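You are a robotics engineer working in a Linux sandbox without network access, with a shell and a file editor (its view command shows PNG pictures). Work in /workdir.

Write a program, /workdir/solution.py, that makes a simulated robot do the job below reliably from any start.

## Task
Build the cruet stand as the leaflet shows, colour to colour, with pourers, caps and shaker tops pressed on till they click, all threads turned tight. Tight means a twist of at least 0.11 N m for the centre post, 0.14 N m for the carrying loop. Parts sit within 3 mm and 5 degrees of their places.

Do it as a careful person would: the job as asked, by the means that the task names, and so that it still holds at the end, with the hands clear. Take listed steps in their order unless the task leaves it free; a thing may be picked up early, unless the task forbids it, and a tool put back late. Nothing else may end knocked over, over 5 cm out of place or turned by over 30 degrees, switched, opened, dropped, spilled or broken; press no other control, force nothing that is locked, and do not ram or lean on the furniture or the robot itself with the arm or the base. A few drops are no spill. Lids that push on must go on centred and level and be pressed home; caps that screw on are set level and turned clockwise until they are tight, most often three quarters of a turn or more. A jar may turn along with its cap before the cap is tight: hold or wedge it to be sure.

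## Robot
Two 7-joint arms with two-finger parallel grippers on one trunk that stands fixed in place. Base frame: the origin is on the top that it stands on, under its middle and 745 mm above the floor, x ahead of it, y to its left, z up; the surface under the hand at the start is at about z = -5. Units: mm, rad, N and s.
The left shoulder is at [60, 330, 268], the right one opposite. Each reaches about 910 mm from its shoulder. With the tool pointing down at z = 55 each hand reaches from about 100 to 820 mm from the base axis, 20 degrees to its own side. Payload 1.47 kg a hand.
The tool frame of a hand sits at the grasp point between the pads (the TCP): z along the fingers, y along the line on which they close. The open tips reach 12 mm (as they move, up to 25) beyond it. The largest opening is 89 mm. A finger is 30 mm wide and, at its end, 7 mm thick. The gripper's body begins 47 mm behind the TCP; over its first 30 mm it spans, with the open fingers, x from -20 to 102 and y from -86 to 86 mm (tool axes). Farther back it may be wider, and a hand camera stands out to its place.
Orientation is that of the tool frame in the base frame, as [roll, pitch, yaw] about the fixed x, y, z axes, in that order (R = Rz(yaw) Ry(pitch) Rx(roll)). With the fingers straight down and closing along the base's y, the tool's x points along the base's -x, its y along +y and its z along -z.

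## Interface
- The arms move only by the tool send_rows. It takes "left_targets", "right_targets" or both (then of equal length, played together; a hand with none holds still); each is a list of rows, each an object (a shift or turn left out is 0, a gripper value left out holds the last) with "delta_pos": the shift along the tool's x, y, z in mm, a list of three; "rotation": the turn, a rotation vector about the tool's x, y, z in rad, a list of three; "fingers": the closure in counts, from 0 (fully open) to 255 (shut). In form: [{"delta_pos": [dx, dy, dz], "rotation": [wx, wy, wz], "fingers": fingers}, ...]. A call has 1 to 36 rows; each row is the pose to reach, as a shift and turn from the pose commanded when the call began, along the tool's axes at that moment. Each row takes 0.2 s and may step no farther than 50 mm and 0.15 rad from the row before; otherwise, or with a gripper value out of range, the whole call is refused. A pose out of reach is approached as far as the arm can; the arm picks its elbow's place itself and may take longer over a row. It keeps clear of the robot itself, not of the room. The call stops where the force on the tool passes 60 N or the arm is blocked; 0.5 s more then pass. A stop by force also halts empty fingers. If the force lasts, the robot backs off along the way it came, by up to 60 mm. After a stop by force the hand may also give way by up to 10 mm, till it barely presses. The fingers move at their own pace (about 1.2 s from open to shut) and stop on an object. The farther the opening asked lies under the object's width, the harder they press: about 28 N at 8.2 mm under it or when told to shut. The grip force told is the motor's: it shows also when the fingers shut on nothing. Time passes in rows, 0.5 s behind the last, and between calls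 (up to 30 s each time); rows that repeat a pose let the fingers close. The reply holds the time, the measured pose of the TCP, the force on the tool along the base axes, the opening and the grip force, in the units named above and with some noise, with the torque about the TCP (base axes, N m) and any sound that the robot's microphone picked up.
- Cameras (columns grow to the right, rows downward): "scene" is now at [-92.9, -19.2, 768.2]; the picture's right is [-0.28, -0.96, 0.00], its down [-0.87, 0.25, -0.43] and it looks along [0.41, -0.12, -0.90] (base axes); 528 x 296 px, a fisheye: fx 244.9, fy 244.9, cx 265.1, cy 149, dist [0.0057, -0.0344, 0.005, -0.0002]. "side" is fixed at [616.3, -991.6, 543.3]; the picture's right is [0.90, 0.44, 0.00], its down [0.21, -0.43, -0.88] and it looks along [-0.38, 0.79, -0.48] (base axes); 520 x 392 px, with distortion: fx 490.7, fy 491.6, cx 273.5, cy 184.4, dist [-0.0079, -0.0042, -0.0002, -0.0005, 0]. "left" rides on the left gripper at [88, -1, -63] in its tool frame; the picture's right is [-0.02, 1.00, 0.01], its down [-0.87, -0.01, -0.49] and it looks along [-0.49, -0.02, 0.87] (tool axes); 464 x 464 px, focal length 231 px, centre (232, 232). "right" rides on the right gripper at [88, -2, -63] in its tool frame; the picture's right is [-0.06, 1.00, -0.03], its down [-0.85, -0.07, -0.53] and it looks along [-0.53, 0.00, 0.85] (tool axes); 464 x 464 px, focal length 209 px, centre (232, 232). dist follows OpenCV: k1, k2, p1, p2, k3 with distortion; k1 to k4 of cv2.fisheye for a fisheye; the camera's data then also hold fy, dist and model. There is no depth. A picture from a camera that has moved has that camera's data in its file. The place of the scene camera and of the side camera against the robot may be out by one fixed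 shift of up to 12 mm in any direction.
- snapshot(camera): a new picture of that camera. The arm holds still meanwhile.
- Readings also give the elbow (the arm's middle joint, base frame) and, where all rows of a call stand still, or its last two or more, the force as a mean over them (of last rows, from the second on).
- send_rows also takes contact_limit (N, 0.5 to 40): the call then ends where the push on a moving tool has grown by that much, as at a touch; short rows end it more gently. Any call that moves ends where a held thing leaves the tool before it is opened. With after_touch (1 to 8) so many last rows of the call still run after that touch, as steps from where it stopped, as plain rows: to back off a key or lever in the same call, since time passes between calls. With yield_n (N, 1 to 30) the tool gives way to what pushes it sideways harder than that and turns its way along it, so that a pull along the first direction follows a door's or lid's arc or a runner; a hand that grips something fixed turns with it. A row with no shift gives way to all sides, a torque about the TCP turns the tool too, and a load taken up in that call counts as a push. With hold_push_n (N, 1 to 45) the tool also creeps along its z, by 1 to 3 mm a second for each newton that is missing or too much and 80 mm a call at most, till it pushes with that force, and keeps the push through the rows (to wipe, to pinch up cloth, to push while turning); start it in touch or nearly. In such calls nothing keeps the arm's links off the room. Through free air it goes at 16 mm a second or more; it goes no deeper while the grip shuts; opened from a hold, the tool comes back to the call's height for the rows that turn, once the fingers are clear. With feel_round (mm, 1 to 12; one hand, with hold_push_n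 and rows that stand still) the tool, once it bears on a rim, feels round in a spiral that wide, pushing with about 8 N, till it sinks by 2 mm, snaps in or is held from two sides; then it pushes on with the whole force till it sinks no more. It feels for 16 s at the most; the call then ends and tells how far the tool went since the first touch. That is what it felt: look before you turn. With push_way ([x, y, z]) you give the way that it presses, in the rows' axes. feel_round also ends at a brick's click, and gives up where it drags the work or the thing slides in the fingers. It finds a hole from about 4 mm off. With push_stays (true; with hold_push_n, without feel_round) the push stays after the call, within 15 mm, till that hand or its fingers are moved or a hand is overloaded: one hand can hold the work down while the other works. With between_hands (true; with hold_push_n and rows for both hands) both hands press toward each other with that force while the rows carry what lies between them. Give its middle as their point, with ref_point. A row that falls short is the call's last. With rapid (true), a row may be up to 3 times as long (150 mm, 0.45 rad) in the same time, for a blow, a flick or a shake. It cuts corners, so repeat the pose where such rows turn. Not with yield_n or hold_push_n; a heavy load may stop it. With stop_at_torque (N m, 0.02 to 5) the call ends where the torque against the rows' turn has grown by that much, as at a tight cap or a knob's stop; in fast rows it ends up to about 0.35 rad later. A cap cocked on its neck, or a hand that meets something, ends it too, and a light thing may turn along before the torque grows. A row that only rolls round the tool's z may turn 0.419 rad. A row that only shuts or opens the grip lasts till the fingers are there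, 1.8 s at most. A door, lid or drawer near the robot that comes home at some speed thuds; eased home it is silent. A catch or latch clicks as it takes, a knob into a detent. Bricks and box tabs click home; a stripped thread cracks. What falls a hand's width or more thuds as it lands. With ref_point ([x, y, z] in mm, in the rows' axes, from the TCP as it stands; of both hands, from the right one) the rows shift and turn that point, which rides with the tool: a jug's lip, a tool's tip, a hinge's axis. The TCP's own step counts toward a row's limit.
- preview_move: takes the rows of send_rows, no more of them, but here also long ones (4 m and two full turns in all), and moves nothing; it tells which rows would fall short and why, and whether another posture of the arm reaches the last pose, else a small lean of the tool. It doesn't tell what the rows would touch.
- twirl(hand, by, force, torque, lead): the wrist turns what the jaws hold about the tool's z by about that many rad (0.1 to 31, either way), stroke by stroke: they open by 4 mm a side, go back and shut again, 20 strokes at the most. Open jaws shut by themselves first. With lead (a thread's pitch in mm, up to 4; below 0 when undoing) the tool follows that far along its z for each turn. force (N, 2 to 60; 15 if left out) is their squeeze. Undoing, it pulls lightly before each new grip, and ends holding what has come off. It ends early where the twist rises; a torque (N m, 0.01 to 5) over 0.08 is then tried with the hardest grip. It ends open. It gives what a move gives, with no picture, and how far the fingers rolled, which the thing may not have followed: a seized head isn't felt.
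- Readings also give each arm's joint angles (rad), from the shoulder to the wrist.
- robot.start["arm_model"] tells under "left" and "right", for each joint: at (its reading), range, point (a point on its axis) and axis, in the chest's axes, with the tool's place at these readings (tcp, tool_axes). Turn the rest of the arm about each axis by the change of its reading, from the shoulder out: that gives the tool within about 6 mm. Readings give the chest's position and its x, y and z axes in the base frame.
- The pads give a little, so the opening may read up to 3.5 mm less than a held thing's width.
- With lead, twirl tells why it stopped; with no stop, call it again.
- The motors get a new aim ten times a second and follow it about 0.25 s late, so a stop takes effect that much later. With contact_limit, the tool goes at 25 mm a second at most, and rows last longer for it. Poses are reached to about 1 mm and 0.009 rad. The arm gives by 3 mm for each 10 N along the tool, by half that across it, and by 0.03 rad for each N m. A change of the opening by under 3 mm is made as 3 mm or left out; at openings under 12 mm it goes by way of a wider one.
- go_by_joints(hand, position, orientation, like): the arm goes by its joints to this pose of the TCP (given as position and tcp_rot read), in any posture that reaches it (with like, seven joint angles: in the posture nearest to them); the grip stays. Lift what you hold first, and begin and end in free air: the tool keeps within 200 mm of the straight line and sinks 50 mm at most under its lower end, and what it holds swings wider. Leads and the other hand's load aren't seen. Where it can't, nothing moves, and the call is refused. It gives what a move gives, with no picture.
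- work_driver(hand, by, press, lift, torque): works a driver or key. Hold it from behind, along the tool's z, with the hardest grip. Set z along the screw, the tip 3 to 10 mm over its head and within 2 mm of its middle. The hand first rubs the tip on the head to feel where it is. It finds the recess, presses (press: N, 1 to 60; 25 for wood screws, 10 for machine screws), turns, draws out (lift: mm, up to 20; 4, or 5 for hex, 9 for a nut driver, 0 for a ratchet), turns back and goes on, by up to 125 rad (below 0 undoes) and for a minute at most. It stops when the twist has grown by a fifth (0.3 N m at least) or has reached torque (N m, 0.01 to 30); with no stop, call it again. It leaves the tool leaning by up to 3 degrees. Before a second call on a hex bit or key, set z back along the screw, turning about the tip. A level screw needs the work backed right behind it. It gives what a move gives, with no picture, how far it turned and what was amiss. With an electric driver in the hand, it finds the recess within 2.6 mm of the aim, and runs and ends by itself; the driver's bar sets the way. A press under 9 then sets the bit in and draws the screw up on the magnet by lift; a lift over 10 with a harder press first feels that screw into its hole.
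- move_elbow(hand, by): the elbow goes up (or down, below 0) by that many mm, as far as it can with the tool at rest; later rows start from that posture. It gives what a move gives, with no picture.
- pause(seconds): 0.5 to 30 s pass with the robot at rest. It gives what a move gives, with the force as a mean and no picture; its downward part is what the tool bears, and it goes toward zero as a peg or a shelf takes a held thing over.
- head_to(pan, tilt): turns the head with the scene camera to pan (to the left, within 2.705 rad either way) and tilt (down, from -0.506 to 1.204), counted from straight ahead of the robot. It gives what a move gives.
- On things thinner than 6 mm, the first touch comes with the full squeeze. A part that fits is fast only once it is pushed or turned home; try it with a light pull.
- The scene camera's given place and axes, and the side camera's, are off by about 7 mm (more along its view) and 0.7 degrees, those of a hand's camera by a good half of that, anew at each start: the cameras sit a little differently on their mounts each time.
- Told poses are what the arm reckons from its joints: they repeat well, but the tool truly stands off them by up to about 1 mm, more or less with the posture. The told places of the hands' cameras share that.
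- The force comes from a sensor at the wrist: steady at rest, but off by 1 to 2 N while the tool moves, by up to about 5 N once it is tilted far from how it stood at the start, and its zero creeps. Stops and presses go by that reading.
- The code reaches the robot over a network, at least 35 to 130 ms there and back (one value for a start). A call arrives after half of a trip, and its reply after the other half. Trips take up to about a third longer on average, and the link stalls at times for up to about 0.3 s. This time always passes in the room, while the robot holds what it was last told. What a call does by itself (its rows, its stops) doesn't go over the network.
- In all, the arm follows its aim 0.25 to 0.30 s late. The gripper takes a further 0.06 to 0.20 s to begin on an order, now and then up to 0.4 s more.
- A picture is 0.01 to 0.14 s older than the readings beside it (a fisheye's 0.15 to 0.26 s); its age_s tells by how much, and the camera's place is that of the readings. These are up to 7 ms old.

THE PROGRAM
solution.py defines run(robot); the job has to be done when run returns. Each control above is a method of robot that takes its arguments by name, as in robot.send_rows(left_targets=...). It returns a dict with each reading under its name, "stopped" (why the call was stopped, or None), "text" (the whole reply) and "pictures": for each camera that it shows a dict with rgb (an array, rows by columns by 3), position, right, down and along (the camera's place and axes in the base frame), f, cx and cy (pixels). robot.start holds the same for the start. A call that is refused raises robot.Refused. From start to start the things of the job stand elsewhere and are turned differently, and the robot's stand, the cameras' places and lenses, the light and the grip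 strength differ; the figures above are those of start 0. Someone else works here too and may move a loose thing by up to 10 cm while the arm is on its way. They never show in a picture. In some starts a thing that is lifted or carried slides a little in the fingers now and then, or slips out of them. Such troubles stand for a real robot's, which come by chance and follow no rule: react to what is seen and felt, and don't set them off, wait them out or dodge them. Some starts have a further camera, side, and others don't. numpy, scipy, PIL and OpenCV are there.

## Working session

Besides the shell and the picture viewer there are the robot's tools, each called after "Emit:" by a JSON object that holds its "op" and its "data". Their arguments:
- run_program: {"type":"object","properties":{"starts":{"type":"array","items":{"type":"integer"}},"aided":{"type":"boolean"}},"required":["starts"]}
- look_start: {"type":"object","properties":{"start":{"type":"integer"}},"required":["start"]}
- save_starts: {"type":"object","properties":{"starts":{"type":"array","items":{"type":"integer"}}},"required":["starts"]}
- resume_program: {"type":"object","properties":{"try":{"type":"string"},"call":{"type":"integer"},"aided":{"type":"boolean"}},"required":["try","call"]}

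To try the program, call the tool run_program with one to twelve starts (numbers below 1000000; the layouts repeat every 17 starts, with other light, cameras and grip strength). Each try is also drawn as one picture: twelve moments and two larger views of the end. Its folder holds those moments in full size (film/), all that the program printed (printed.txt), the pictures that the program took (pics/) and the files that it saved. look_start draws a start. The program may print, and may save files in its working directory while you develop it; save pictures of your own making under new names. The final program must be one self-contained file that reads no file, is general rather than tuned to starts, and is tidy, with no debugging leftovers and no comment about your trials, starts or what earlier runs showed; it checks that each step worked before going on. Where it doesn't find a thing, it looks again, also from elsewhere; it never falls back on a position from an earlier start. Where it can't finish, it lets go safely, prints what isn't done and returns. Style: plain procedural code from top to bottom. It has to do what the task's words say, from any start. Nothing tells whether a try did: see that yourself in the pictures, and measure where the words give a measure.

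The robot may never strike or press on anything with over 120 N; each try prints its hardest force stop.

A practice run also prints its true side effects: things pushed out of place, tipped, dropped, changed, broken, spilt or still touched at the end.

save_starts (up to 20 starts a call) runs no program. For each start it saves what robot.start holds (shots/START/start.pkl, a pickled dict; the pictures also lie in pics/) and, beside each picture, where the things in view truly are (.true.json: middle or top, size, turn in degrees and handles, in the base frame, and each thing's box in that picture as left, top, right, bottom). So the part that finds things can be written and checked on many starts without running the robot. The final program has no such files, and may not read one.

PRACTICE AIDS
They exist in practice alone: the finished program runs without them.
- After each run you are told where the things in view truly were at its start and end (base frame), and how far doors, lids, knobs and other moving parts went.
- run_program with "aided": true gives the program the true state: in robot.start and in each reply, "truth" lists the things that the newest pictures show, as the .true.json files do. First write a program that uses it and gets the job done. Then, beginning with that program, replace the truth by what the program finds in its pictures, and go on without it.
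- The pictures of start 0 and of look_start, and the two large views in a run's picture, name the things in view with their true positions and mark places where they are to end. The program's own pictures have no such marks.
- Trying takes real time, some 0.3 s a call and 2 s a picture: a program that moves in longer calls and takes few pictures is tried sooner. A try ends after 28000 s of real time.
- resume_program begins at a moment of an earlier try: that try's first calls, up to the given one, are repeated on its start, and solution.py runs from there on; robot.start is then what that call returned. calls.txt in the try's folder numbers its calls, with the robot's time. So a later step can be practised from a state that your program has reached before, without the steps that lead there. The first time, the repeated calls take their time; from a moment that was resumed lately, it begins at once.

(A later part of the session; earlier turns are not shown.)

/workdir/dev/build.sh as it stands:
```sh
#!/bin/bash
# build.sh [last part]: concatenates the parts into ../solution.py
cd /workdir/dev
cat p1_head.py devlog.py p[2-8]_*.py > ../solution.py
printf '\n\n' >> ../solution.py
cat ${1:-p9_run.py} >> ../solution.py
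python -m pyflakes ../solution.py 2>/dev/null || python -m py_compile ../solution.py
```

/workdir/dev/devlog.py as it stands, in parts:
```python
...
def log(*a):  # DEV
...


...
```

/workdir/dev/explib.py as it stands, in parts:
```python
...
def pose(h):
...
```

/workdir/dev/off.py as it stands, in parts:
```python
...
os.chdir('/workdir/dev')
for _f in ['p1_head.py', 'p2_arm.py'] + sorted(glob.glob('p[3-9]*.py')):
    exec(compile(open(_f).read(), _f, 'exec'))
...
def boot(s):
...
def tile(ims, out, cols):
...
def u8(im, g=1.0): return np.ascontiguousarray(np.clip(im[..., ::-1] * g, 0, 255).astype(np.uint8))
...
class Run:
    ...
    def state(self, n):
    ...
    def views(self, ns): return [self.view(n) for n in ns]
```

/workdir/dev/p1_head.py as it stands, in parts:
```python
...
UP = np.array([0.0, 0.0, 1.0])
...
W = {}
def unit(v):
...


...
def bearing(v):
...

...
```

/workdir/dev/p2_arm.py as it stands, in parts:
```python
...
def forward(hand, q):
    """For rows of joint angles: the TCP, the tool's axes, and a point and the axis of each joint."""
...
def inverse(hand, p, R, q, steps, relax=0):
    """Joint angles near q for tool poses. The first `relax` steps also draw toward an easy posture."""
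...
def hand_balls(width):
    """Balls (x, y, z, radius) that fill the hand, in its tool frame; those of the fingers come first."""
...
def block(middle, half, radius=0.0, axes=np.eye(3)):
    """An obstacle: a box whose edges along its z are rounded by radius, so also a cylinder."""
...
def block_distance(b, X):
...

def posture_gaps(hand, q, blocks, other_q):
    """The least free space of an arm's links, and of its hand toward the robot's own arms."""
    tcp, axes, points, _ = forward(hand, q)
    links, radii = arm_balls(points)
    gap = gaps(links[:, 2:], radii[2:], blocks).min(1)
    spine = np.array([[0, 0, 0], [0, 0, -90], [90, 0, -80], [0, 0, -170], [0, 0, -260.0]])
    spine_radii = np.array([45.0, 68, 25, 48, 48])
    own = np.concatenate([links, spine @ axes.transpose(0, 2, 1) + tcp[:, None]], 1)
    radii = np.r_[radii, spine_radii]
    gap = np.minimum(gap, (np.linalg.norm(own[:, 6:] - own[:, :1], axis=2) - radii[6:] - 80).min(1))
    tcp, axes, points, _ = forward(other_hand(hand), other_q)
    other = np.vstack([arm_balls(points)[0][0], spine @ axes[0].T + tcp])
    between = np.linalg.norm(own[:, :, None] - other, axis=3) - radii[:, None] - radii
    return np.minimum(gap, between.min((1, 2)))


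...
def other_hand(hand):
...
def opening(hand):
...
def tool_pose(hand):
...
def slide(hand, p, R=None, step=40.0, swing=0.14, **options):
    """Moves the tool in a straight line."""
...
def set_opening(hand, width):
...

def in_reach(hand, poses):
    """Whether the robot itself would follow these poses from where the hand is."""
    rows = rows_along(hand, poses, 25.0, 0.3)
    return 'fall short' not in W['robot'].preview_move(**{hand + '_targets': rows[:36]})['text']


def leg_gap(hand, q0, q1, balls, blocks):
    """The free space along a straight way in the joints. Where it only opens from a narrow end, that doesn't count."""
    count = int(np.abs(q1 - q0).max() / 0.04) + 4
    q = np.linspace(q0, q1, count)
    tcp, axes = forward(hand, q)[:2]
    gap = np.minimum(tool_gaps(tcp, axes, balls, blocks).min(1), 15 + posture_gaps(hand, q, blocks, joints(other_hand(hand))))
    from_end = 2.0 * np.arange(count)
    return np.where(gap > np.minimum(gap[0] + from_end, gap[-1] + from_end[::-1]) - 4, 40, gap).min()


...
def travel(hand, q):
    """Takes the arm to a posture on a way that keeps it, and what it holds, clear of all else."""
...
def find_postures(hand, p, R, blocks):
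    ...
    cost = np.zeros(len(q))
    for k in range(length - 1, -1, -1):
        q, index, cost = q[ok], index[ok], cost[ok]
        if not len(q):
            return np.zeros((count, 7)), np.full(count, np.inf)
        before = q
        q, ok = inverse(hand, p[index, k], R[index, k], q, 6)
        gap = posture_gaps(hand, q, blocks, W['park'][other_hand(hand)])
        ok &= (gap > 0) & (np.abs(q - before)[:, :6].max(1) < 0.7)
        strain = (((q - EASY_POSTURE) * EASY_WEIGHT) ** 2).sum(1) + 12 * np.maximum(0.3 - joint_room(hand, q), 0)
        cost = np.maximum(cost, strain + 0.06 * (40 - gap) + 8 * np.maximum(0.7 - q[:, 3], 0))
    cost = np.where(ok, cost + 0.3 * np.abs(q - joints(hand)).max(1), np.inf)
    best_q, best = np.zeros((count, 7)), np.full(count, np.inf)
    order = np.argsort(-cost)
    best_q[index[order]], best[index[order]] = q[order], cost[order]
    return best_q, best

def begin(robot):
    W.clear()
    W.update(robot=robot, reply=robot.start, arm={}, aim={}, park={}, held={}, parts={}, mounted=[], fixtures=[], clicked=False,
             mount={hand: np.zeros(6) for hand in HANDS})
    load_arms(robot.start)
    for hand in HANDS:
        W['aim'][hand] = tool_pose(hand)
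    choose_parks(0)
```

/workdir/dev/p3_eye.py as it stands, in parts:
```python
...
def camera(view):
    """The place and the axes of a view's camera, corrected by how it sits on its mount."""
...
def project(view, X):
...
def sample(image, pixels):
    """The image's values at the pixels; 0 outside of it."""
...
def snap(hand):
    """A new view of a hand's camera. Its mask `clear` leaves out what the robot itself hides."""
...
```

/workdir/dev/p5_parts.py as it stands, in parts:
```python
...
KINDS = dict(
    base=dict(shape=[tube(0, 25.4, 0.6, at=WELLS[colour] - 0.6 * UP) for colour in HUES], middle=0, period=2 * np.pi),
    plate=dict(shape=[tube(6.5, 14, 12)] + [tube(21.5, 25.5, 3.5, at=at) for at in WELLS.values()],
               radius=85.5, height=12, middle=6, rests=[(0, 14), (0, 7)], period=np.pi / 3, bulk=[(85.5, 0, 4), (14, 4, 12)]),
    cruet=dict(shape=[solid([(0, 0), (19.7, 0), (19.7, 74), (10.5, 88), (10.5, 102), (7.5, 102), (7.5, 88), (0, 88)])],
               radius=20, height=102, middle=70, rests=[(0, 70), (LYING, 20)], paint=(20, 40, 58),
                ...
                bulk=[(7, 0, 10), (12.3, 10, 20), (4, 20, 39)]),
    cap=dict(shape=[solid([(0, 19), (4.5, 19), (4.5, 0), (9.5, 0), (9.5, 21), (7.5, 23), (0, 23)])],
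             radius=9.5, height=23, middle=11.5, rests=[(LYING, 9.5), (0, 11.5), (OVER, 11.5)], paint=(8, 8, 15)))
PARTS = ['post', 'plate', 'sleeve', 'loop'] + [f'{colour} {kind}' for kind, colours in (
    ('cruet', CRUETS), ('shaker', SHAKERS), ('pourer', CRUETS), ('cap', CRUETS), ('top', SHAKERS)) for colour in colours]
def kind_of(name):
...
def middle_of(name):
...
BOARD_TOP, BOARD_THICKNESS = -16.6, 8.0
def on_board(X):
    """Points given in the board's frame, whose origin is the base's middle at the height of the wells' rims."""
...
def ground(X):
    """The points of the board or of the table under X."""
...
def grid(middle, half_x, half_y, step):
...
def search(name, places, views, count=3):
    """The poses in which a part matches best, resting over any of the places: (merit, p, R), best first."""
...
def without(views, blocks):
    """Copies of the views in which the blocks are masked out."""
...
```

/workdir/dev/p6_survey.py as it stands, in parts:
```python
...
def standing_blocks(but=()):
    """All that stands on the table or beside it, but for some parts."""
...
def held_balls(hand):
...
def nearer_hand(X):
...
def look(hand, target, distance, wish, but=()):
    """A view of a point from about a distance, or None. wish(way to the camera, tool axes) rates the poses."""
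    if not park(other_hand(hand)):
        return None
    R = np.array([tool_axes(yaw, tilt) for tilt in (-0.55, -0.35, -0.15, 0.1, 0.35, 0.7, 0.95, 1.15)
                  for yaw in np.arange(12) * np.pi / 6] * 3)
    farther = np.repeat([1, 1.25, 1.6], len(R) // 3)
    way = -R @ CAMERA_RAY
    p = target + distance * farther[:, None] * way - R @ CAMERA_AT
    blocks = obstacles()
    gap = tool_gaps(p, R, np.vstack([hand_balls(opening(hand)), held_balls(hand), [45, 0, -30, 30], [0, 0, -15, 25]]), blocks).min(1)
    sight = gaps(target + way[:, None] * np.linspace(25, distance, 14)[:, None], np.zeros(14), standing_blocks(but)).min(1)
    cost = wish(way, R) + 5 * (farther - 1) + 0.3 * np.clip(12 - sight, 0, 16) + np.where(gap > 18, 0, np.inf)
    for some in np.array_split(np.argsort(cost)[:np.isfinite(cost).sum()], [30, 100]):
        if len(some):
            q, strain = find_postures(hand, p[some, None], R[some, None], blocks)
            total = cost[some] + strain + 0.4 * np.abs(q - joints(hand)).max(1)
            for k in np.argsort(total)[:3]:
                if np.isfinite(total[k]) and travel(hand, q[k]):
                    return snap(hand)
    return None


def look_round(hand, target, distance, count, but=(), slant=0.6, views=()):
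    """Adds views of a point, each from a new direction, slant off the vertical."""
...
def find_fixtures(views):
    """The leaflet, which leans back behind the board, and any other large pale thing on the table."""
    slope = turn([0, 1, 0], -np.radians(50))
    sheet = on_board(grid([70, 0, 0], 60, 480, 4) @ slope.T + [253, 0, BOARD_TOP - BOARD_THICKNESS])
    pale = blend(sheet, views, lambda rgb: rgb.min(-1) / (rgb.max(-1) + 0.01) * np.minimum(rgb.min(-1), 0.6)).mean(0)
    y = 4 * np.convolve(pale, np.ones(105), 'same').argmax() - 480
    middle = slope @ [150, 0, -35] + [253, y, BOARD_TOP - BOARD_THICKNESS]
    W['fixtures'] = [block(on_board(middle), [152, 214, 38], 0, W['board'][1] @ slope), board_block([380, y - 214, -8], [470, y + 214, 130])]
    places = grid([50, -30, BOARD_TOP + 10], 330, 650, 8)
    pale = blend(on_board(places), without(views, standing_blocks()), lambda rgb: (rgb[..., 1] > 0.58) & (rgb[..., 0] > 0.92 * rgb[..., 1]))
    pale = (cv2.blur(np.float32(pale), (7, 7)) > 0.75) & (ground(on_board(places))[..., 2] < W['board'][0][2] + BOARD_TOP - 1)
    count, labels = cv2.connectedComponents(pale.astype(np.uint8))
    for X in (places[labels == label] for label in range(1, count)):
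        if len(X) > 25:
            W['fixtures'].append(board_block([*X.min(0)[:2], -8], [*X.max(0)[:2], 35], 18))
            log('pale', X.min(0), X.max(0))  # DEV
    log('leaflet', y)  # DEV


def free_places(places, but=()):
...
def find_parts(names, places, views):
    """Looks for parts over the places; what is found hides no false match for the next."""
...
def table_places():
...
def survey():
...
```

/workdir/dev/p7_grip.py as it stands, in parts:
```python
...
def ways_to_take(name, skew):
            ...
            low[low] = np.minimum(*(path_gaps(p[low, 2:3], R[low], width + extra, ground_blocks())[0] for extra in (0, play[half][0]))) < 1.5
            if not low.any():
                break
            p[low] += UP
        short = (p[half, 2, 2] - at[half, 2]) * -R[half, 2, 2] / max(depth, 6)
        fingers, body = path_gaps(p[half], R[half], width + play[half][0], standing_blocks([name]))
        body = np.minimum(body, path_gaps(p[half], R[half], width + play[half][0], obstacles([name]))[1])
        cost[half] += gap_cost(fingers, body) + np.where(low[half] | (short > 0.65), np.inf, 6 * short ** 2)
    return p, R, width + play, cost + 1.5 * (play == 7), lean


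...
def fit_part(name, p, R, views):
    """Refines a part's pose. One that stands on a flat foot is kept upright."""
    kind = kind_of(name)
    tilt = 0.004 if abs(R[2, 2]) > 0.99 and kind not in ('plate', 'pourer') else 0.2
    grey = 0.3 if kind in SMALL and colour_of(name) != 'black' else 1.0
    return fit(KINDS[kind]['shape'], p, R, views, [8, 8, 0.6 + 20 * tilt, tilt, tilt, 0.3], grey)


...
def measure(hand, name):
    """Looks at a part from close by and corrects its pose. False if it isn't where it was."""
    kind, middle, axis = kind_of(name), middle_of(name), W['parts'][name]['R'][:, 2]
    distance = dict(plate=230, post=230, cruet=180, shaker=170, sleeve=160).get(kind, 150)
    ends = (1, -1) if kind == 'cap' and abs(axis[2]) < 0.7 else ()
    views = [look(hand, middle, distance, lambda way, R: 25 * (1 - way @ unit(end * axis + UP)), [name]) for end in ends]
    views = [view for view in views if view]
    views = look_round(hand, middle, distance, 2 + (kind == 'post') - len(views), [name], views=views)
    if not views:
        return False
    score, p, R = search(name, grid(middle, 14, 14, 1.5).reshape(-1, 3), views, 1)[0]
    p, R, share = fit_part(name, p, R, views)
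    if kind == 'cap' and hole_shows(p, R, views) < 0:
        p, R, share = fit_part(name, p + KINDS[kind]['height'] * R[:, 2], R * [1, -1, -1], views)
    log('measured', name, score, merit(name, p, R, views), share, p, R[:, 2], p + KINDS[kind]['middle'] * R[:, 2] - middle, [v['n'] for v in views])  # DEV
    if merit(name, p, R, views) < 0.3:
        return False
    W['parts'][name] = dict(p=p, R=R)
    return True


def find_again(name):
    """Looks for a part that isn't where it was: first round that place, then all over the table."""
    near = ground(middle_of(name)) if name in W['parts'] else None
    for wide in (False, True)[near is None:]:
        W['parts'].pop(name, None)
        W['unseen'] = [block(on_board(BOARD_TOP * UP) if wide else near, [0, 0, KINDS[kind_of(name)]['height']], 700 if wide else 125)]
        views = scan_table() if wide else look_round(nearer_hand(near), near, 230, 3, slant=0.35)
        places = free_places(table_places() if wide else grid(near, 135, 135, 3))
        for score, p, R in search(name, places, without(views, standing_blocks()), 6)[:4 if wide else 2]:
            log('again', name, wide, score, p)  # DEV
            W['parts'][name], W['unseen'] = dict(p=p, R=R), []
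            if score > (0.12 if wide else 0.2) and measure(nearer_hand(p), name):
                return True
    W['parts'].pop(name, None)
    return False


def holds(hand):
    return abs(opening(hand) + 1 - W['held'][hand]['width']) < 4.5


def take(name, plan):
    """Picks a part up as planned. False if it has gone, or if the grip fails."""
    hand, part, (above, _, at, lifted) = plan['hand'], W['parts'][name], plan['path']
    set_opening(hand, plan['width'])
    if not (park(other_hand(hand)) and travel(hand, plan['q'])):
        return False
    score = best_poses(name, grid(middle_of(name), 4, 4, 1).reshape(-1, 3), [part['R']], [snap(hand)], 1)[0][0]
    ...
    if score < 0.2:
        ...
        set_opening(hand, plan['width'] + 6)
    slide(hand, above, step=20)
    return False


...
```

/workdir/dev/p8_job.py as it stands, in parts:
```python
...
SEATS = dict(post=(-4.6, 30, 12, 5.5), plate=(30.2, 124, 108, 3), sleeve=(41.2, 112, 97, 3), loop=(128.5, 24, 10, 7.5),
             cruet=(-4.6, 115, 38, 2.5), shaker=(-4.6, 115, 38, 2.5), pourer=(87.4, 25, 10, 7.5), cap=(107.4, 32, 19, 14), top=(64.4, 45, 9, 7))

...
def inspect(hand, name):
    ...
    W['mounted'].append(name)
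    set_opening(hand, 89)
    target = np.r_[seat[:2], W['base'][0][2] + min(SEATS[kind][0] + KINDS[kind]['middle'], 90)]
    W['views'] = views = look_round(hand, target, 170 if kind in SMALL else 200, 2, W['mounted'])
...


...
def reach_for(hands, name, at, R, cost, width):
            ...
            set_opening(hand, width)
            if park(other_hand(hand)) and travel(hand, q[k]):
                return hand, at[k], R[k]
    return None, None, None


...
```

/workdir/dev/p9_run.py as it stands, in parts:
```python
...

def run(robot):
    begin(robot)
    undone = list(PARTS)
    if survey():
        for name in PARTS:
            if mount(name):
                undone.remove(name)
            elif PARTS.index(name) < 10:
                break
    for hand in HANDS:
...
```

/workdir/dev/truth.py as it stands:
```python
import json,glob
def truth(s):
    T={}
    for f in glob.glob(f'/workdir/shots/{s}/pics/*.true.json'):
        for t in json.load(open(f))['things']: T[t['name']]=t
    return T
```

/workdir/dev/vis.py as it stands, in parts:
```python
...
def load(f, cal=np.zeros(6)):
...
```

```bash
cd /workdir/dev; cat > c3.py <<'EOF'
from off import *
import re,collections
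D=pickle.load(open('../runs/020_start0/prev.pkl','rb')); boot(0); S=[]
for h,c,poses,t in D:
    m=re.search(r'\(row (\d+): ([^;]*); short by ([\d.]+)',t)
    if (c[0]>0) and m and 'body' in m[2] and int(m[1])>3:
        p,R=poses[int(m[1])-1]; d=unit((p-c)*[1,1,0]); p=p+d*(float(m[3])-1)
        qs=np.array([np.r_[W['park'][h][:6],r] for r in (-2,0,2)]); tcp,ax=forward(h,qs)[:2]; k=np.argmax(ax[:,:,1]@R[:,1]); q=qs[k]; p0,R0=tcp[k],ax[k]
        for p1,R1 in poses[:2]+[(p,R)]:
            w=Rot.from_matrix(R0.T@R1).as_rotvec()
            for t_ in np.linspace(0,1,12): q,ok=inverse(h,p0+t_*(p1-p0),R0@Rot.from_rotvec(t_*w).as_matrix(),q,3)
            p0,R0=p1,R1
        S.append((p-c,R,q[0],forward(h,q)[2][0]-c,ok[0]))
pickle.dump(S,open('/tmp/S.pkl','wb'))
print(W['arm']['left']['point'],W['arm']['left']['low'],W['arm']['left']['high'])
for s in sorted(S,key=lambda s:s[2][3])[::4]:
    X=s[0]+np.array([[0,0,-60],[0,0,-150],[0,0,-247]])@s[1].T
    print(s[2],s[4],np.hypot(*X[:,:2].T).round(),X[:,2].round(),np.hypot(*s[3][[5,6],:2].T).round(),s[3][[5,6],2].round(), (s[1].T@unit(s[0]*[1,1,0])).round(1))
EOF
python c3.py
```

```text
[[ 60.  330.1 268.1]
 [ 60.  330.1 268.1]
 [ 36.3 289.  557.3]
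 [ 87.4 299.4 562.9]
 [426.9 378.5 520.4]
 [426.9 378.5 520.4]
 [500.3 397.9 423.3]] [-3.05 -2.02 -3.05 -0.05 -3.05 -1.66 -3.05] [3.05 2.06 3.05 3.16 3.05 3.11 3.05]
[ 0.03  0.31 -0.88  2.65  0.02  1.37 -3.48] False [159. 236. 320.] [ 88. 130. 175.] [283. 236.] [240. 130.] [-0.4  0.5 -0.8]
[-0.07  0.31 -0.76  2.7   0.36  1.29 -3.41] False [149. 222. 303.] [ 62. 109. 160.] [267. 222.] [224. 109.] [-0.5 -0.5 -0.7]
[-0.17  0.25  0.08  2.76 -0.13  1.09  2.93] True [138. 211. 290.] [ 40.  91. 147.] [246. 211.] [209.  91.] [-0.5  0.4 -0.8]
[ 0.19 -0.08  0.01  2.82  0.32  1.22 -2.73] True [164. 220. 285.] [100. 160. 224.] [234. 219.] [280. 159.] [-0.2 -0.9 -0.5]
[-0.1   0.22  0.34  2.83 -0.75  1.13  3.23] False [159. 196. 256.] [ 47.  95. 147.] [223. 196.] [211.  95.] [-0.1  1.   0. ]
[-0.1  -0.07  0.66  2.9  -0.    0.93  3.44] False [160. 213. 271.] [ 63. 135. 213.] [210. 213.] [258. 135.] [-0.8 -0.2 -0.6]
[-0.06 -0.16  0.55  2.94  0.16  1.04  3.18] False [140. 197. 258.] [ 77. 146. 222.] [199. 197.] [269. 146.] [-0.7 -0.2 -0.6]
[ 0.22  0.11 -0.01  2.95  0.92  0.94 -3.01] True [165. 183. 226.] [ 43. 100. 161.] [191. 183.] [220. 100.] [ 0.2 -1.   0.2]
[ 0.06 -0.69  0.38  2.95  0.1   1.35  2.9 ] True [146. 190. 238.] [162. 240. 324.] [173. 190.] [360. 240.] [-0.8  0.3 -0.5]
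[ 0.19 -0.04  0.68  2.96 -0.22  0.89  2.83] True [137. 190. 249.] [ 51. 120. 195.] [190. 189.] [243. 120.] [-0.5  0.7 -0.5]
[-0.17 -0.48  0.17  3.02 -0.09  1.07  3.  ] True [154. 193. 237.] [113. 192. 277.] [169. 193.] [312. 192.] [-0.8  0.4 -0.4]
[-0.22 -0.64 -0.58  3.04 -0.52  1.1  -2.64] True [164. 193. 226.] [116. 200. 290.] [161. 193.] [318. 200.] [-0.9  0.1 -0.3]
[ 0.27 -1.07  0.55  3.05  0.62  1.49  0.78] True [148. 169. 194.] [166. 251. 342.] [132. 169.] [367. 250.] [-0.1  1.  -0.2]
[-0.11 -0.86 -0.09  3.08 -0.45  1.33  2.17] True [152. 171. 201.] [162. 240. 324.] [133. 171.] [355. 240.] [ 0.3  1.  -0.1]
[-0.42 -0.55 -0.3   3.09 -0.63  1.14  2.74] True [150. 174. 210.] [110. 184. 264.] [150. 174.] [304. 184.] [-0.1  1.  -0.1]
[-0.24 -0.28 -0.76  3.11  0.57  0.69 -2.72] True [163. 178. 209.] [ 63. 135. 212.] [149. 178.] [252. 134.] [ 0.  -1.   0.1]
[-0.26 -0.76 -0.49  3.12 -0.45  0.95 -2.57] False [174. 189. 207.] [119. 208. 303.] [137. 189.] [316. 207.] [-1.  -0.2 -0.2]
[-0.14 -0.76 -0.5   3.13 -0.24  1.05  0.89] False [147. 175. 205.] [116. 201. 293.] [135. 175.] [314. 201.] [ 0.6  0.8 -0.3]
[-0.47 -0.8  -1.11  3.14 -0.69  0.93 -1.34] False [152. 175. 201.] [ 87. 171. 263.] [139. 175.] [275. 171.] [ 0.1 -1.  -0.2]
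[ 0.15 -0.45 -0.28  3.15  0.46  0.74  0.91] False [166. 180. 205.] [ 83. 161. 247.] [137. 180.] [276. 161.] [-0.2  1.  -0. ]
[ 0.35 -0.39  0.35  3.16  0.35  0.91 -0.44] False [105. 149. 197.] [ 67. 144. 227.] [134. 149.] [266. 144.] [ 0.9  0.2 -0.4]
[-0.22 -0.66 -1.07  3.17 -1.26  0.96 -2.77] False [152. 161. 175.] [ 62. 146. 238.] [129. 160.] [262. 146.] [-0.7  0.7 -0. ]
[ 0.66 -0.83  0.93  3.18  0.74  1.08 -1.25] False [128. 157. 187.] [ 87. 172. 264.] [128. 156.] [285. 172.] [ 0.7 -0.7 -0.3]
[-0.29 -0.76 -0.86  3.2  -1.04  0.75  0.97] False [182. 180. 179.] [ 90. 179. 276.] [122. 180.] [278. 179.] [1.  0.3 0. ]
[-0.32 -0.54 -0.86  3.21 -0.97  0.45  1.07] False [186. 182. 177.] [ 75. 165. 262.] [118. 182.] [258. 165.] [0.8 0.5 0. ]
[ 0.38 -0.47  0.56  3.22  0.17  0.39  2.39] False [188. 189. 192.] [ 74. 162. 258.] [117. 189.] [259. 162.] [-0.6  0.8  0. ]
[ 0.48 -0.83  0.86  3.22  0.77  0.85 -1.01] False [159. 169. 179.] [ 90. 179. 275.] [115. 169.] [280. 179.] [ 0.8 -0.6 -0.1]
[ 0.35 -0.8   0.96  3.23  0.65  0.76 -0.49] False [162. 170. 181.] [ 88. 175. 269.] [114. 170.] [271. 175.] [ 0.9 -0.5 -0. ]
[ 0.15 -1.51  0.29  3.23  0.16  1.47  0.87] False [126. 132. 140.] [169. 258. 355.] [ 67. 132.] [359. 258.] [ 0.7  0.7 -0.1]
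[-0.02 -0.45 -0.04  3.24  0.28  0.52  1.8 ] False [156. 169. 184.] [ 64. 152. 246.] [111. 169.] [260. 151.] [-0.6  0.8 -0.1]
[-0.79 -0.68 -0.85  3.24 -0.69  0.49 -0.18] False [189. 182. 177.] [ 89. 177. 272.] [109. 182.] [264. 177.] [ 0.9 -0.3  0.1]
[ 0.4  -0.6  -0.17  3.26  0.4   0.46  0.92] False [188. 182. 179.] [ 88. 175. 268.] [106. 182.] [271. 174.] [0.1 1.  0.1]
[-0.08 -0.64 -0.25  3.26  0.45  0.68 -2.69] False [159. 162. 175.] [ 84. 165. 253.] [104. 162.] [273. 165.] [-0.3 -1.   0.1]
```

```bash
cd /workdir/dev; cat > c4.py <<'EOF'
from off import *
from scipy.optimize import least_squares
S=[s for s in pickle.load(open('/tmp/S.pkl','rb')) if s[2][3]<3.1]; print(len(S))
P=np.array([s[0] for s in S]); R=np.array([s[1] for s in S]); rng=np.random.default_rng(0)
def res(v):
    b=v.reshape(-1,4); b=np.vstack([b,b*[1,-1,1,1]]); X=np.einsum('nij,kj->nki',R,b[:,:3])+P[:,None]
    return (np.hypot(X[...,0],X[...,1])-b[:,3]).min(1)
for n in (2,3,4):
    best=None
    for t in range(40):
        v=np.array([[0,50,-40,95],[80,0,-70,85],[0,40,0,80],[0,0,-150,140]][:n],float).ravel()+rng.normal(size=4*n)*15
        o=least_squares(res,v,loss='soft_l1',f_scale=2)
        if best is None or o.cost<best.cost: best=o
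    print(best.x.reshape(-1,4).round(),np.sort(res(best.x)).round())
EOF
python c4.py
```

```text
59
[[  -7.   50.   18.   80.]
 [  16.   -0. -120.  166.]] [-17. -14. -14. -14. -13. -12. -12. -11. -11. -11. -11. -10. -10.  -9.  -8.  -8.  -8.  -7.  -7.  -5.  -4.  -2.  -1.  -1.  -1.  -1.  -0.   0.   0.   0.   1.   1.   1.   1.   1.   1.   2.   2.   2.   2.   2.   2.   2.
   3.   3.   3.   4.   5.   6.   6.   7.   7.   8.   9.   9.  12.  14.  17.  18.]
[[ 24.  89. -86.  79.]
 [ 96.   7. -66.  74.]
 [-10.  50.  32.  72.]] [-20. -16. -11. -10. -10.  -9.  -9.  -8.  -8.  -7.  -7.  -7.  -7.  -5.  -3.  -3.  -3.  -3.  -2.  -2.  -1.  -1.  -1.  -1.  -0.  -0.  -0.  -0.  -0.   0.   0.   0.   1.   1.   1.   1.   1.   1.   1.   2.   2.   2.   3.
   3.   3.   4.   5.   5.   6.   6.   6.   6.   8.   8.   8.   9.   9.  13.  15.]
[[  23.   96.  -78.   70.]
 [  83.   -0.  -75.   90.]
 [ -10.   51.   33.   71.]
 [  19.  -14. -141.  153.]] [-19. -16. -10. -10. -10.  -9.  -8.  -8.  -8.  -7.  -7.  -6.  -6.  -5.  -3.  -3.  -2.  -2.  -2.  -2.  -2.  -2.  -1.  -0.  -0.  -0.  -0.   0.   0.   0.   0.   0.   0.   0.   0.   1.   1.   1.   1.   1.   1.   2.   2.
   2.   3.   3.   4.   5.   5.   5.   6.   6.   7.   8.   8.   9.   9.  14.  17.]
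```

```bash
cd /workdir/dev; cat > c4.py <<'EOF'
from off import *
S=pickle.load(open('/tmp/S.pkl','rb')); boot(0)
col=[block([0,0,134],[0,0,134],56)]; B=hand_balls(89); out=[]
for p,R,q,pts,ok in S:
    g=block_distance(col[0],B[:,:3]@R.T+p)-B[:,3]; k=g.argmin(); out.append((q[3],g[k],B[k,:3]))
for o in sorted(out,key=lambda o:o[0])[:75]: print('%.2f %d %s'%(o[0],o[1],o[2].astype(int).tolist()),end=' | ')
r=Run('019_start0'); r.state(3); p,R=tool_pose('left'); p=np.array([172,300,50.])-[60,330,0]
for w in (31,89):
    B=hand_balls(w); g=block_distance(col[0],B[:,:3]@R.T+p)-B[:,3]; print('\n',w,g.min(),B[g.argmin()])
EOF
python c4.py
```

```text
2.65 22 [12, -48, 9] | 2.65 24 [12, 48, 9] | 2.67 21 [12, -48, 9] | 2.69 26 [12, 48, 9] | 2.70 17 [12, 48, 9] | 2.72 26 [93, 0, -79] | 2.75 21 [12, -48, 9] | 2.75 18 [12, -48, 9] | 2.76 8 [12, -48, 9] | 2.76 15 [93, 0, -79] | 2.81 22 [12, -48, 9] | 2.82 14 [93, 0, -79] | 2.82 25 [12, 48, 9] | 2.82 15 [93, 0, -79] | 2.83 7 [12, 48, 9] | 2.83 1 [93, 0, -79] | 2.83 22 [0, -70, -48] | 2.84 22 [0, -78, -66] | 2.87 0 [12, 48, 9] | 2.88 -5 [93, 0, -79] | 2.90 18 [93, 0, -79] | 2.92 5 [93, 0, -79] | 2.93 1 [93, 0, -79] | 2.93 21 [0, -78, -66] | 2.94 0 [93, 0, -79] | 2.94 2 [12, -48, 9] | 2.94 6 [12, -48, 9] | 2.94 21 [0, -78, -66] | 2.95 18 [0, 78, -66] | 2.95 13 [0, -70, -48] | 2.95 12 [12, 48, 9] | 2.95 -1 [93, 0, -79] | 2.95 -5 [93, 0, -79] | 2.95 15 [0, 70, -48] | 2.95 10 [0, 70, -48] | 2.96 0 [93, 0, -79] | 2.96 3 [12, -48, 9] | 2.97 10 [12, 48, 9] | 2.99 22 [12, -48, 9] | 3.00 27 [-12, 48, 9] | 3.02 4 [93, 0, -79] | 3.02 19 [-12, 48, 9] | 3.02 1 [93, 0, -79] | 3.04 22 [-12, 48, 9] | 3.04 -1 [93, 0, -79] | 3.05 26 [-12, -48, 9] | 3.05 23 [0, -78, -66] | 3.05 6 [0, 78, -66] | 3.05 4 [0, -78, -66] | 3.06 9 [-12, -48, 9] | 3.07 11 [-12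, -48, 9] | 3.07 12 [12, 48, 9] | 3.08 7 [0, -78, -66] | 3.08 0 [93, 0, -79] | 3.09 9 [-12, 48, 9] | 3.09 6 [0, -78, -66] | 3.09 12 [0, -78, -66] | 3.09 17 [0, -78, -66] | 3.10 19 [0, 70, -48] | 3.10 -1 [93, 0, -79] | 3.11 19 [0, 78, -66] | 3.11 4 [0, 78, -66] | 3.12 15 [0, -78, -66] | 3.12 17 [0, 78, -66] | 3.12 8 [93, 0, -79] | 3.12 9 [0, 78, -66] | 3.13 14 [0, -70, -48] | 3.13 27 [-12, 48, 9] | 3.13 26 [-12, -48, 9] | 3.13 10 [-12, -48, 9] | 3.13 7 [-51, -16, -88] | 3.14 22 [0, -70, -48] | 3.14 8 [0, 78, -66] | 3.14 -1 [12, -48, 9] | 3.14 20 [-12, -48, 9] | 
 31 27.099867391609976 [  0.    63.75 -44.78  13.  ]

 89 9.330770424863886 [12.   48.    9.01  3.5 ]
```

```bash
cd /workdir/dev; cat > c4.py <<'EOF'
from off import *
S=pickle.load(open('/tmp/S.pkl','rb')); boot(0)
col=[block([0,0,134],[0,0,134],56)]; B=hand_balls(89); out=[]
for p,R,q,pts,ok in S:
    X=B[:,:3]@R.T+p; g=block_distance(col[0],X)-B[:,3]; k=g.argmin()
    if q[3]<3.14: out.append((np.degrees(bearing(X[k])),g[k],'f' if k<40 else 'c' if B[k,0]>80 else 'k',X[k,2]))
for t in 'fck':
    print(t,' '.join('%d:%d(z%d)'%(o[0],o[1],o[3]) for o in sorted(out) if o[2]==t))
EOF
python c4.py
```

```text
f -91:9(z54) -72:6(z119) -64:9(z98) -61:19(z69) -56:0(z11) -55:21(z63) -53:21(z71) -50:22(z38) -48:3(z11) -35:24(z73) -34:25(z71) -23:27(z39) -14:22(z26) -14:8(z17) -11:27(z55) 9:18(z106) 22:12(z15) 29:26(z60) 30:26(z68) 46:22(z69) 48:22(z50) 52:2(z-1) 58:17(z30) 62:12(z24) 62:10(z23) 76:10(z110) 88:26(z57) 91:7(z31) 108:11(z32)
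c -84:15(z228) -50:-1(z120) -48:-1(z217) -44:18(z130) -39:0(z149) -33:0(z117) -18:1(z126) -14:26(z179) -10:0(z144) -8:-5(z224) -4:5(z135) 0:1(z124) 20:8(z152) 24:4(z173) 39:14(z151) 41:-1(z163) 65:1(z133) 71:15(z180) 86:-5(z135)
k -50:4(z187) -42:6(z140) -40:22(z61) -37:18(z49) -30:9(z164) -28:21(z45) -20:22(z59) -16:23(z83) -12:17(z113) 5:22(z35) 28:21(z67) 32:7(z181) 41:12(z116) 41:19(z64) 45:13(z95) 50:17(z64) 52:15(z88) 59:8(z111) 69:7(z206) 73:19(z101) 88:6(z194) 89:14(z115) 94:4(z138) 107:15(z90) 107:10(z85)
```

```bash
cd /workdir/dev; python - <<'EOF'
s=open('p2_arm.py').read()
s=s.replace('''    tcp, axes, points, _ = forward(other_hand(hand), other_q)
''','''    tcp, axes, points, _ = forward(other_hand(hand), other_q)
''')
s=s.replace('''def posture_gaps(hand, q, blocks, other_q):''','''def foot_gaps(hand, p, R):
    """The robot doesn't let a hand, counted as fully open, into a zone round its arm's foot: the free space toward that."""
    balls = hand_balls(89)[[0, 12, 20, 32, 41, 42, 44, 45, -9]]
    X = balls[:, :3] @ R.transpose(0, 2, 1) + p[:, None] - W['arm'][hand]['point'][0] * [1, 1, 0]
    return (np.minimum(np.linalg.norm(X - 60 * UP, axis=2) - 86, np.hypot(X[..., 0], X[..., 1]) - 66) - balls[:, 3]).min(1)


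def posture_gaps(hand, q, blocks, other_q):''')
s=s.replace('''        ok &= (gap > 0) & (np.abs''','''        ok &= (gap > 0) & (foot_gaps(hand, p[index, k], R[index, k]) > 0) & (np.abs''')
s=s.replace('''    from_end = 2.0 * np.arange(count)''','''    gap[foot_gaps(hand, tcp, axes) < -2] = -40
    from_end = 2.0 * np.arange(count)''')
i=s.index('def in_reach('); j=s.index('def leg_gap(')
s=s[:i]+s[j:]
s=s.replace("mounted=[], fixtures=[], clicked=False,","mounted=[], fixtures=[], missed=[], clicked=False,")
open('p2_arm.py','w').write(s)

s=open('p5_parts.py').read()
s=s.replace("[(0, 19), (4.5, 19), (4.5, 0), (9.5, 0), (9.5, 21), (7.5, 23), (0, 23)]","[(0, 19), (4.2, 19), (4.2, 2.5), (6.2, 0), (9.1, 0), (9.35, 21.3), (7.8, 22.8), (0, 22.8)]")
open('p5_parts.py','w').write(s)

s=open('p6_survey.py').read()
s=s.replace("for tilt in (-0.55, -0.35,","for tilt in (-0.75, -0.55, -0.35,")
s=s.replace("np.vstack([hand_balls(opening(hand)), held_balls(hand), [45","np.vstack([hand_balls(89), held_balls(hand), [45")
s=s.replace('''travel(hand, q[k]):
                    return snap(hand)''','''travel(hand, q[k]):
                    set_opening(hand, opening(hand) if hand in W['held'] else 89)
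                    return snap(hand)''')
s=s.replace("[*X.max(0)[:2], 35], 18))","[*X.max(0)[:2], 25]))")
open('p6_survey.py','w').write(s)

s=open('p7_grip.py').read()
s=s.replace('''    """Refines a part's pose. One that stands on a flat foot is kept upright."""
    kind = kind_of(name)
    tilt = 0.004 if abs(R[2, 2]) > 0.99 and kind not in ('plate', 'pourer') else 0.2
''','''    """Refines a part's pose. One that rests on a flat foot or a straight side is kept at its tilt."""
    kind = kind_of(name)
    tilt = dict(plate=0.2, pourer=0.2, loop=0.2).get(kind, 0.002)
''').replace("[8, 8, 0.6 + 20 * tilt, tilt, tilt, 0.3]","[8, 8, 0.6 + 20 * tilt, tilt, tilt, 0.3]")
s=s.replace('''    return p, R, width + play, cost + 1.5 * (play == 7), lean''','''    for missed_p, missed_R in W['missed']:
        cost += 5 * (np.linalg.norm(at - missed_p, axis=1) < 20) * np.exp(4 * ((R * missed_R).sum((1, 2)) - 3))
    return p, R, width + play, cost + 1.5 * (play == 7), lean''')
s=s.replace('''    slide(hand, above, step=20)
    return False''','''    W['missed'].append((at, plan['R']))
    slide(hand, above, step=20)
    return False''')
open('p7_grip.py','w').write(s)
for f in ('p8_job.py','p9_run.py'):
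    s=open(f).read(); s=s.replace("    set_opening(hand, 89)\n",""); s=s.replace("top=(64.4, 45, 9, 7)","top=(66.5, 45, 7, 5)"); open(f,'w').write(s)
EOF
cat > c5.py <<'EOF'
from off import *
print(hand_balls(89)[[0, 12, 20, 32, 41, 42, 44, 45, -9]])
r=Run('014_start16'); n=next(i for i in range(1,len(r.meta)) if len(r.meta[i]['state']['parts'])); r.state(n); views=r.views(range(1,n)); W['parts']={}; T=truth(16)
find_fixtures(views); find_parts(PARTS, table_places(), views[2:]) 
print(T['black pourer'], (np.array(T['black pourer']['centre'])-W['board'][0])@W['board'][1])
X=on_board(grid([-20,-570,BOARD_TOP],170,140,0.6)); ims=[]
for v in sorted(views,key=lambda v:np.linalg.norm(camera(v)[0]-X.mean((0,1))))[:3]:
    ims.append(u8(sample(v['rgb'],project(v,X))*(0.6+0.4*sample(without([v],standing_blocks())[0]['clear'],project(v,X))[...,None]),1.3))
tile(ims,'/tmp/m.png',3)
EOF
python c5.py | grep -v "found [^b]"
```

```text
[[-12.   -48.     9.01   3.5 ]
 [ 12.   -48.     9.01   3.5 ]
 [-12.    48.     9.01   3.5 ]
 [ 12.    48.     9.01   3.5 ]
 [  0.   -70.5  -48.99  13.  ]
 [  0.   -78.25 -66.82  13.  ]
 [  0.    70.5  -48.99  13.  ]
 [  0.    78.25 -66.82  13.  ]
 [ 93.     0.   -79.    27.  ]]
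pale [ -94.  -614.    -6.6] [  18.  -550.    -6.6]
leaflet 20
found black cruet 0.53 [ 464.67 -486.32    6.23] [0. 0. 1.] [np.float64(0.18), np.float64(0.18), np.float64(0.17), np.float64(0.06), np.float64(0.06)]
found blue cruet 0.42 [ 312.67 -526.84    6.23] [0. 0. 1.] [np.float64(0.18), np.float64(0.18), np.float64(0.06), np.float64(0.06), np.float64(0.05)]
found black cap 0.47 [177.52 232.75   7.73] [-0.99 -0.16  0.  ] [np.float64(0.35), np.float64(0.3)]
found blue cap 0.54 [  80.06 -569.98    7.73] [-0.99 -0.16  0.  ] [np.float64(0.33), np.float64(0.31)]
found black pourer 0.26 [371.48 276.39  -1.77] [0. 0. 1.] [np.float64(0.17), np.float64(0.17)]
found blue pourer 0.43 [179.94  31.63  18.53] [-0.08  1.    0.  ] [np.float64(0.21), np.float64(0.06)]Traceback (most recent call last):
  File "/workdir/dev/c5.py", line 5, in <module>
    print(T['black pourer'], (np.array(T['black pourer']['centre'])-W['board'][0])@W['board'][1])
          ~^^^^^^^^^^^^^^^^
KeyError: 'black pourer'
```

View /tmp/m.png

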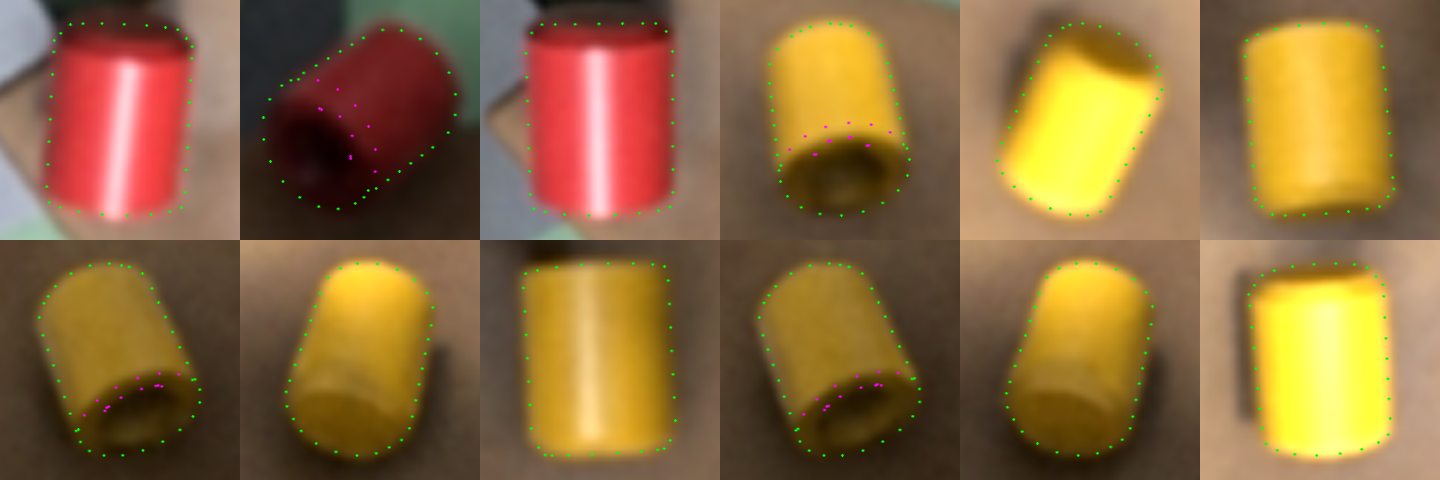

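```bash
cd /workdir/dev; sed -i "/^print(T\[/d; /^print(hand_balls/d" c5.py; sed -i 's/grid(\[-20,-570,BOARD_TOP\],170,140,0.6)/grid([-20,-570,BOARD_TOP],140,120,0.6)/' c5.py; echo "print((np.array([184,-686,10])-W['board'][0])@W['board'][1])" >> c5.py; python c5.py | tail -1
```

```text
[ -40.04 -520.61  -12.84]
```

View /tmp/m.png

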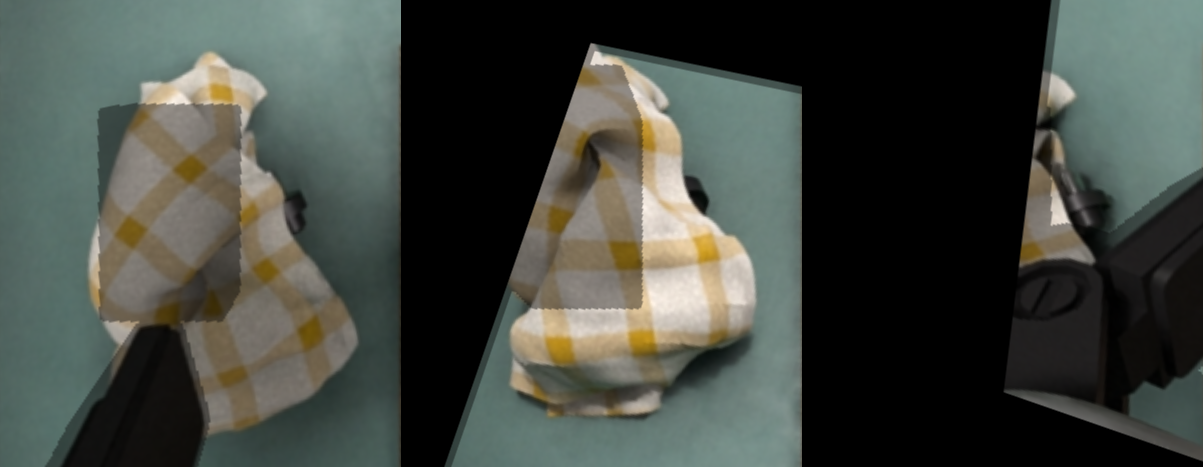

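```bash
cd /workdir/dev; python - <<'EOF'
s=open('p7_grip.py').read()
i=s.index('def find_again('); j=s.index('def holds(')
s=s[:i]+'''def find_again(name):
    """Looks for a part that isn't where it was: first round that place, then zone by zone all over the table."""
    last = ground(middle_of(name) if name in W['parts'] else W['base'][0])
    zones = on_board(grid([30, -30, BOARD_TOP], 220, 500, 220)).reshape(-1, 3)
    for middle in [last] + sorted(zones, key=lambda zone: np.linalg.norm(zone - last)):
        W['parts'].pop(name, None)
        W['unseen'] = [block(middle, [0, 0, KINDS[kind_of(name)]['height']], 400)]
        views = look_round(nearer_hand(middle), middle, 230, 3, slant=0.35)
        W['unseen'] = []
        for score, p, R in search(name, free_places(grid(middle, 180, 180, 3)), without(views, standing_blocks()), 6)[:2] if views else ():
            log('again', name, middle, score, p)  # DEV
            W['parts'][name] = dict(p=p, R=R)
            if score > 0.2 and measure(nearer_hand(p), name):
                return True
    W['parts'].pop(name, None)
    return False


'''+s[j:]
s=s.replace("views = [look(hand, middle, distance, lambda way, R: 25 * (1 - way @ unit(end * axis + UP)), [name]) for end in ends]",
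"views = [look(hand, middle, 105, lambda way, R: 25 * (1 - way @ unit(end * axis + 0.6 * UP)), [name]) for end in ends]")
s=s.replace("2 + (kind == 'post') - len(views), [name], views=views)","2 + (kind in ('post', 'cap')) - len(views), [name], views=views)")
open('p7_grip.py','w').write(s)
open('e13.py','w').write(open('p9_run.py').read()+'''
def run(robot):
    begin(robot); survey()
    for name in sorted(PARTS, key=lambda n: middle_of(n)[1] if n in W['parts'] else 0):
        if name in W['parts']:
            hand = nearer_hand(middle_of(name))
            if measure(hand, name): continue
        log('LOST', name, find_again(name))
''')
EOF
./build.sh e13.py
```

```text
(no output)
```

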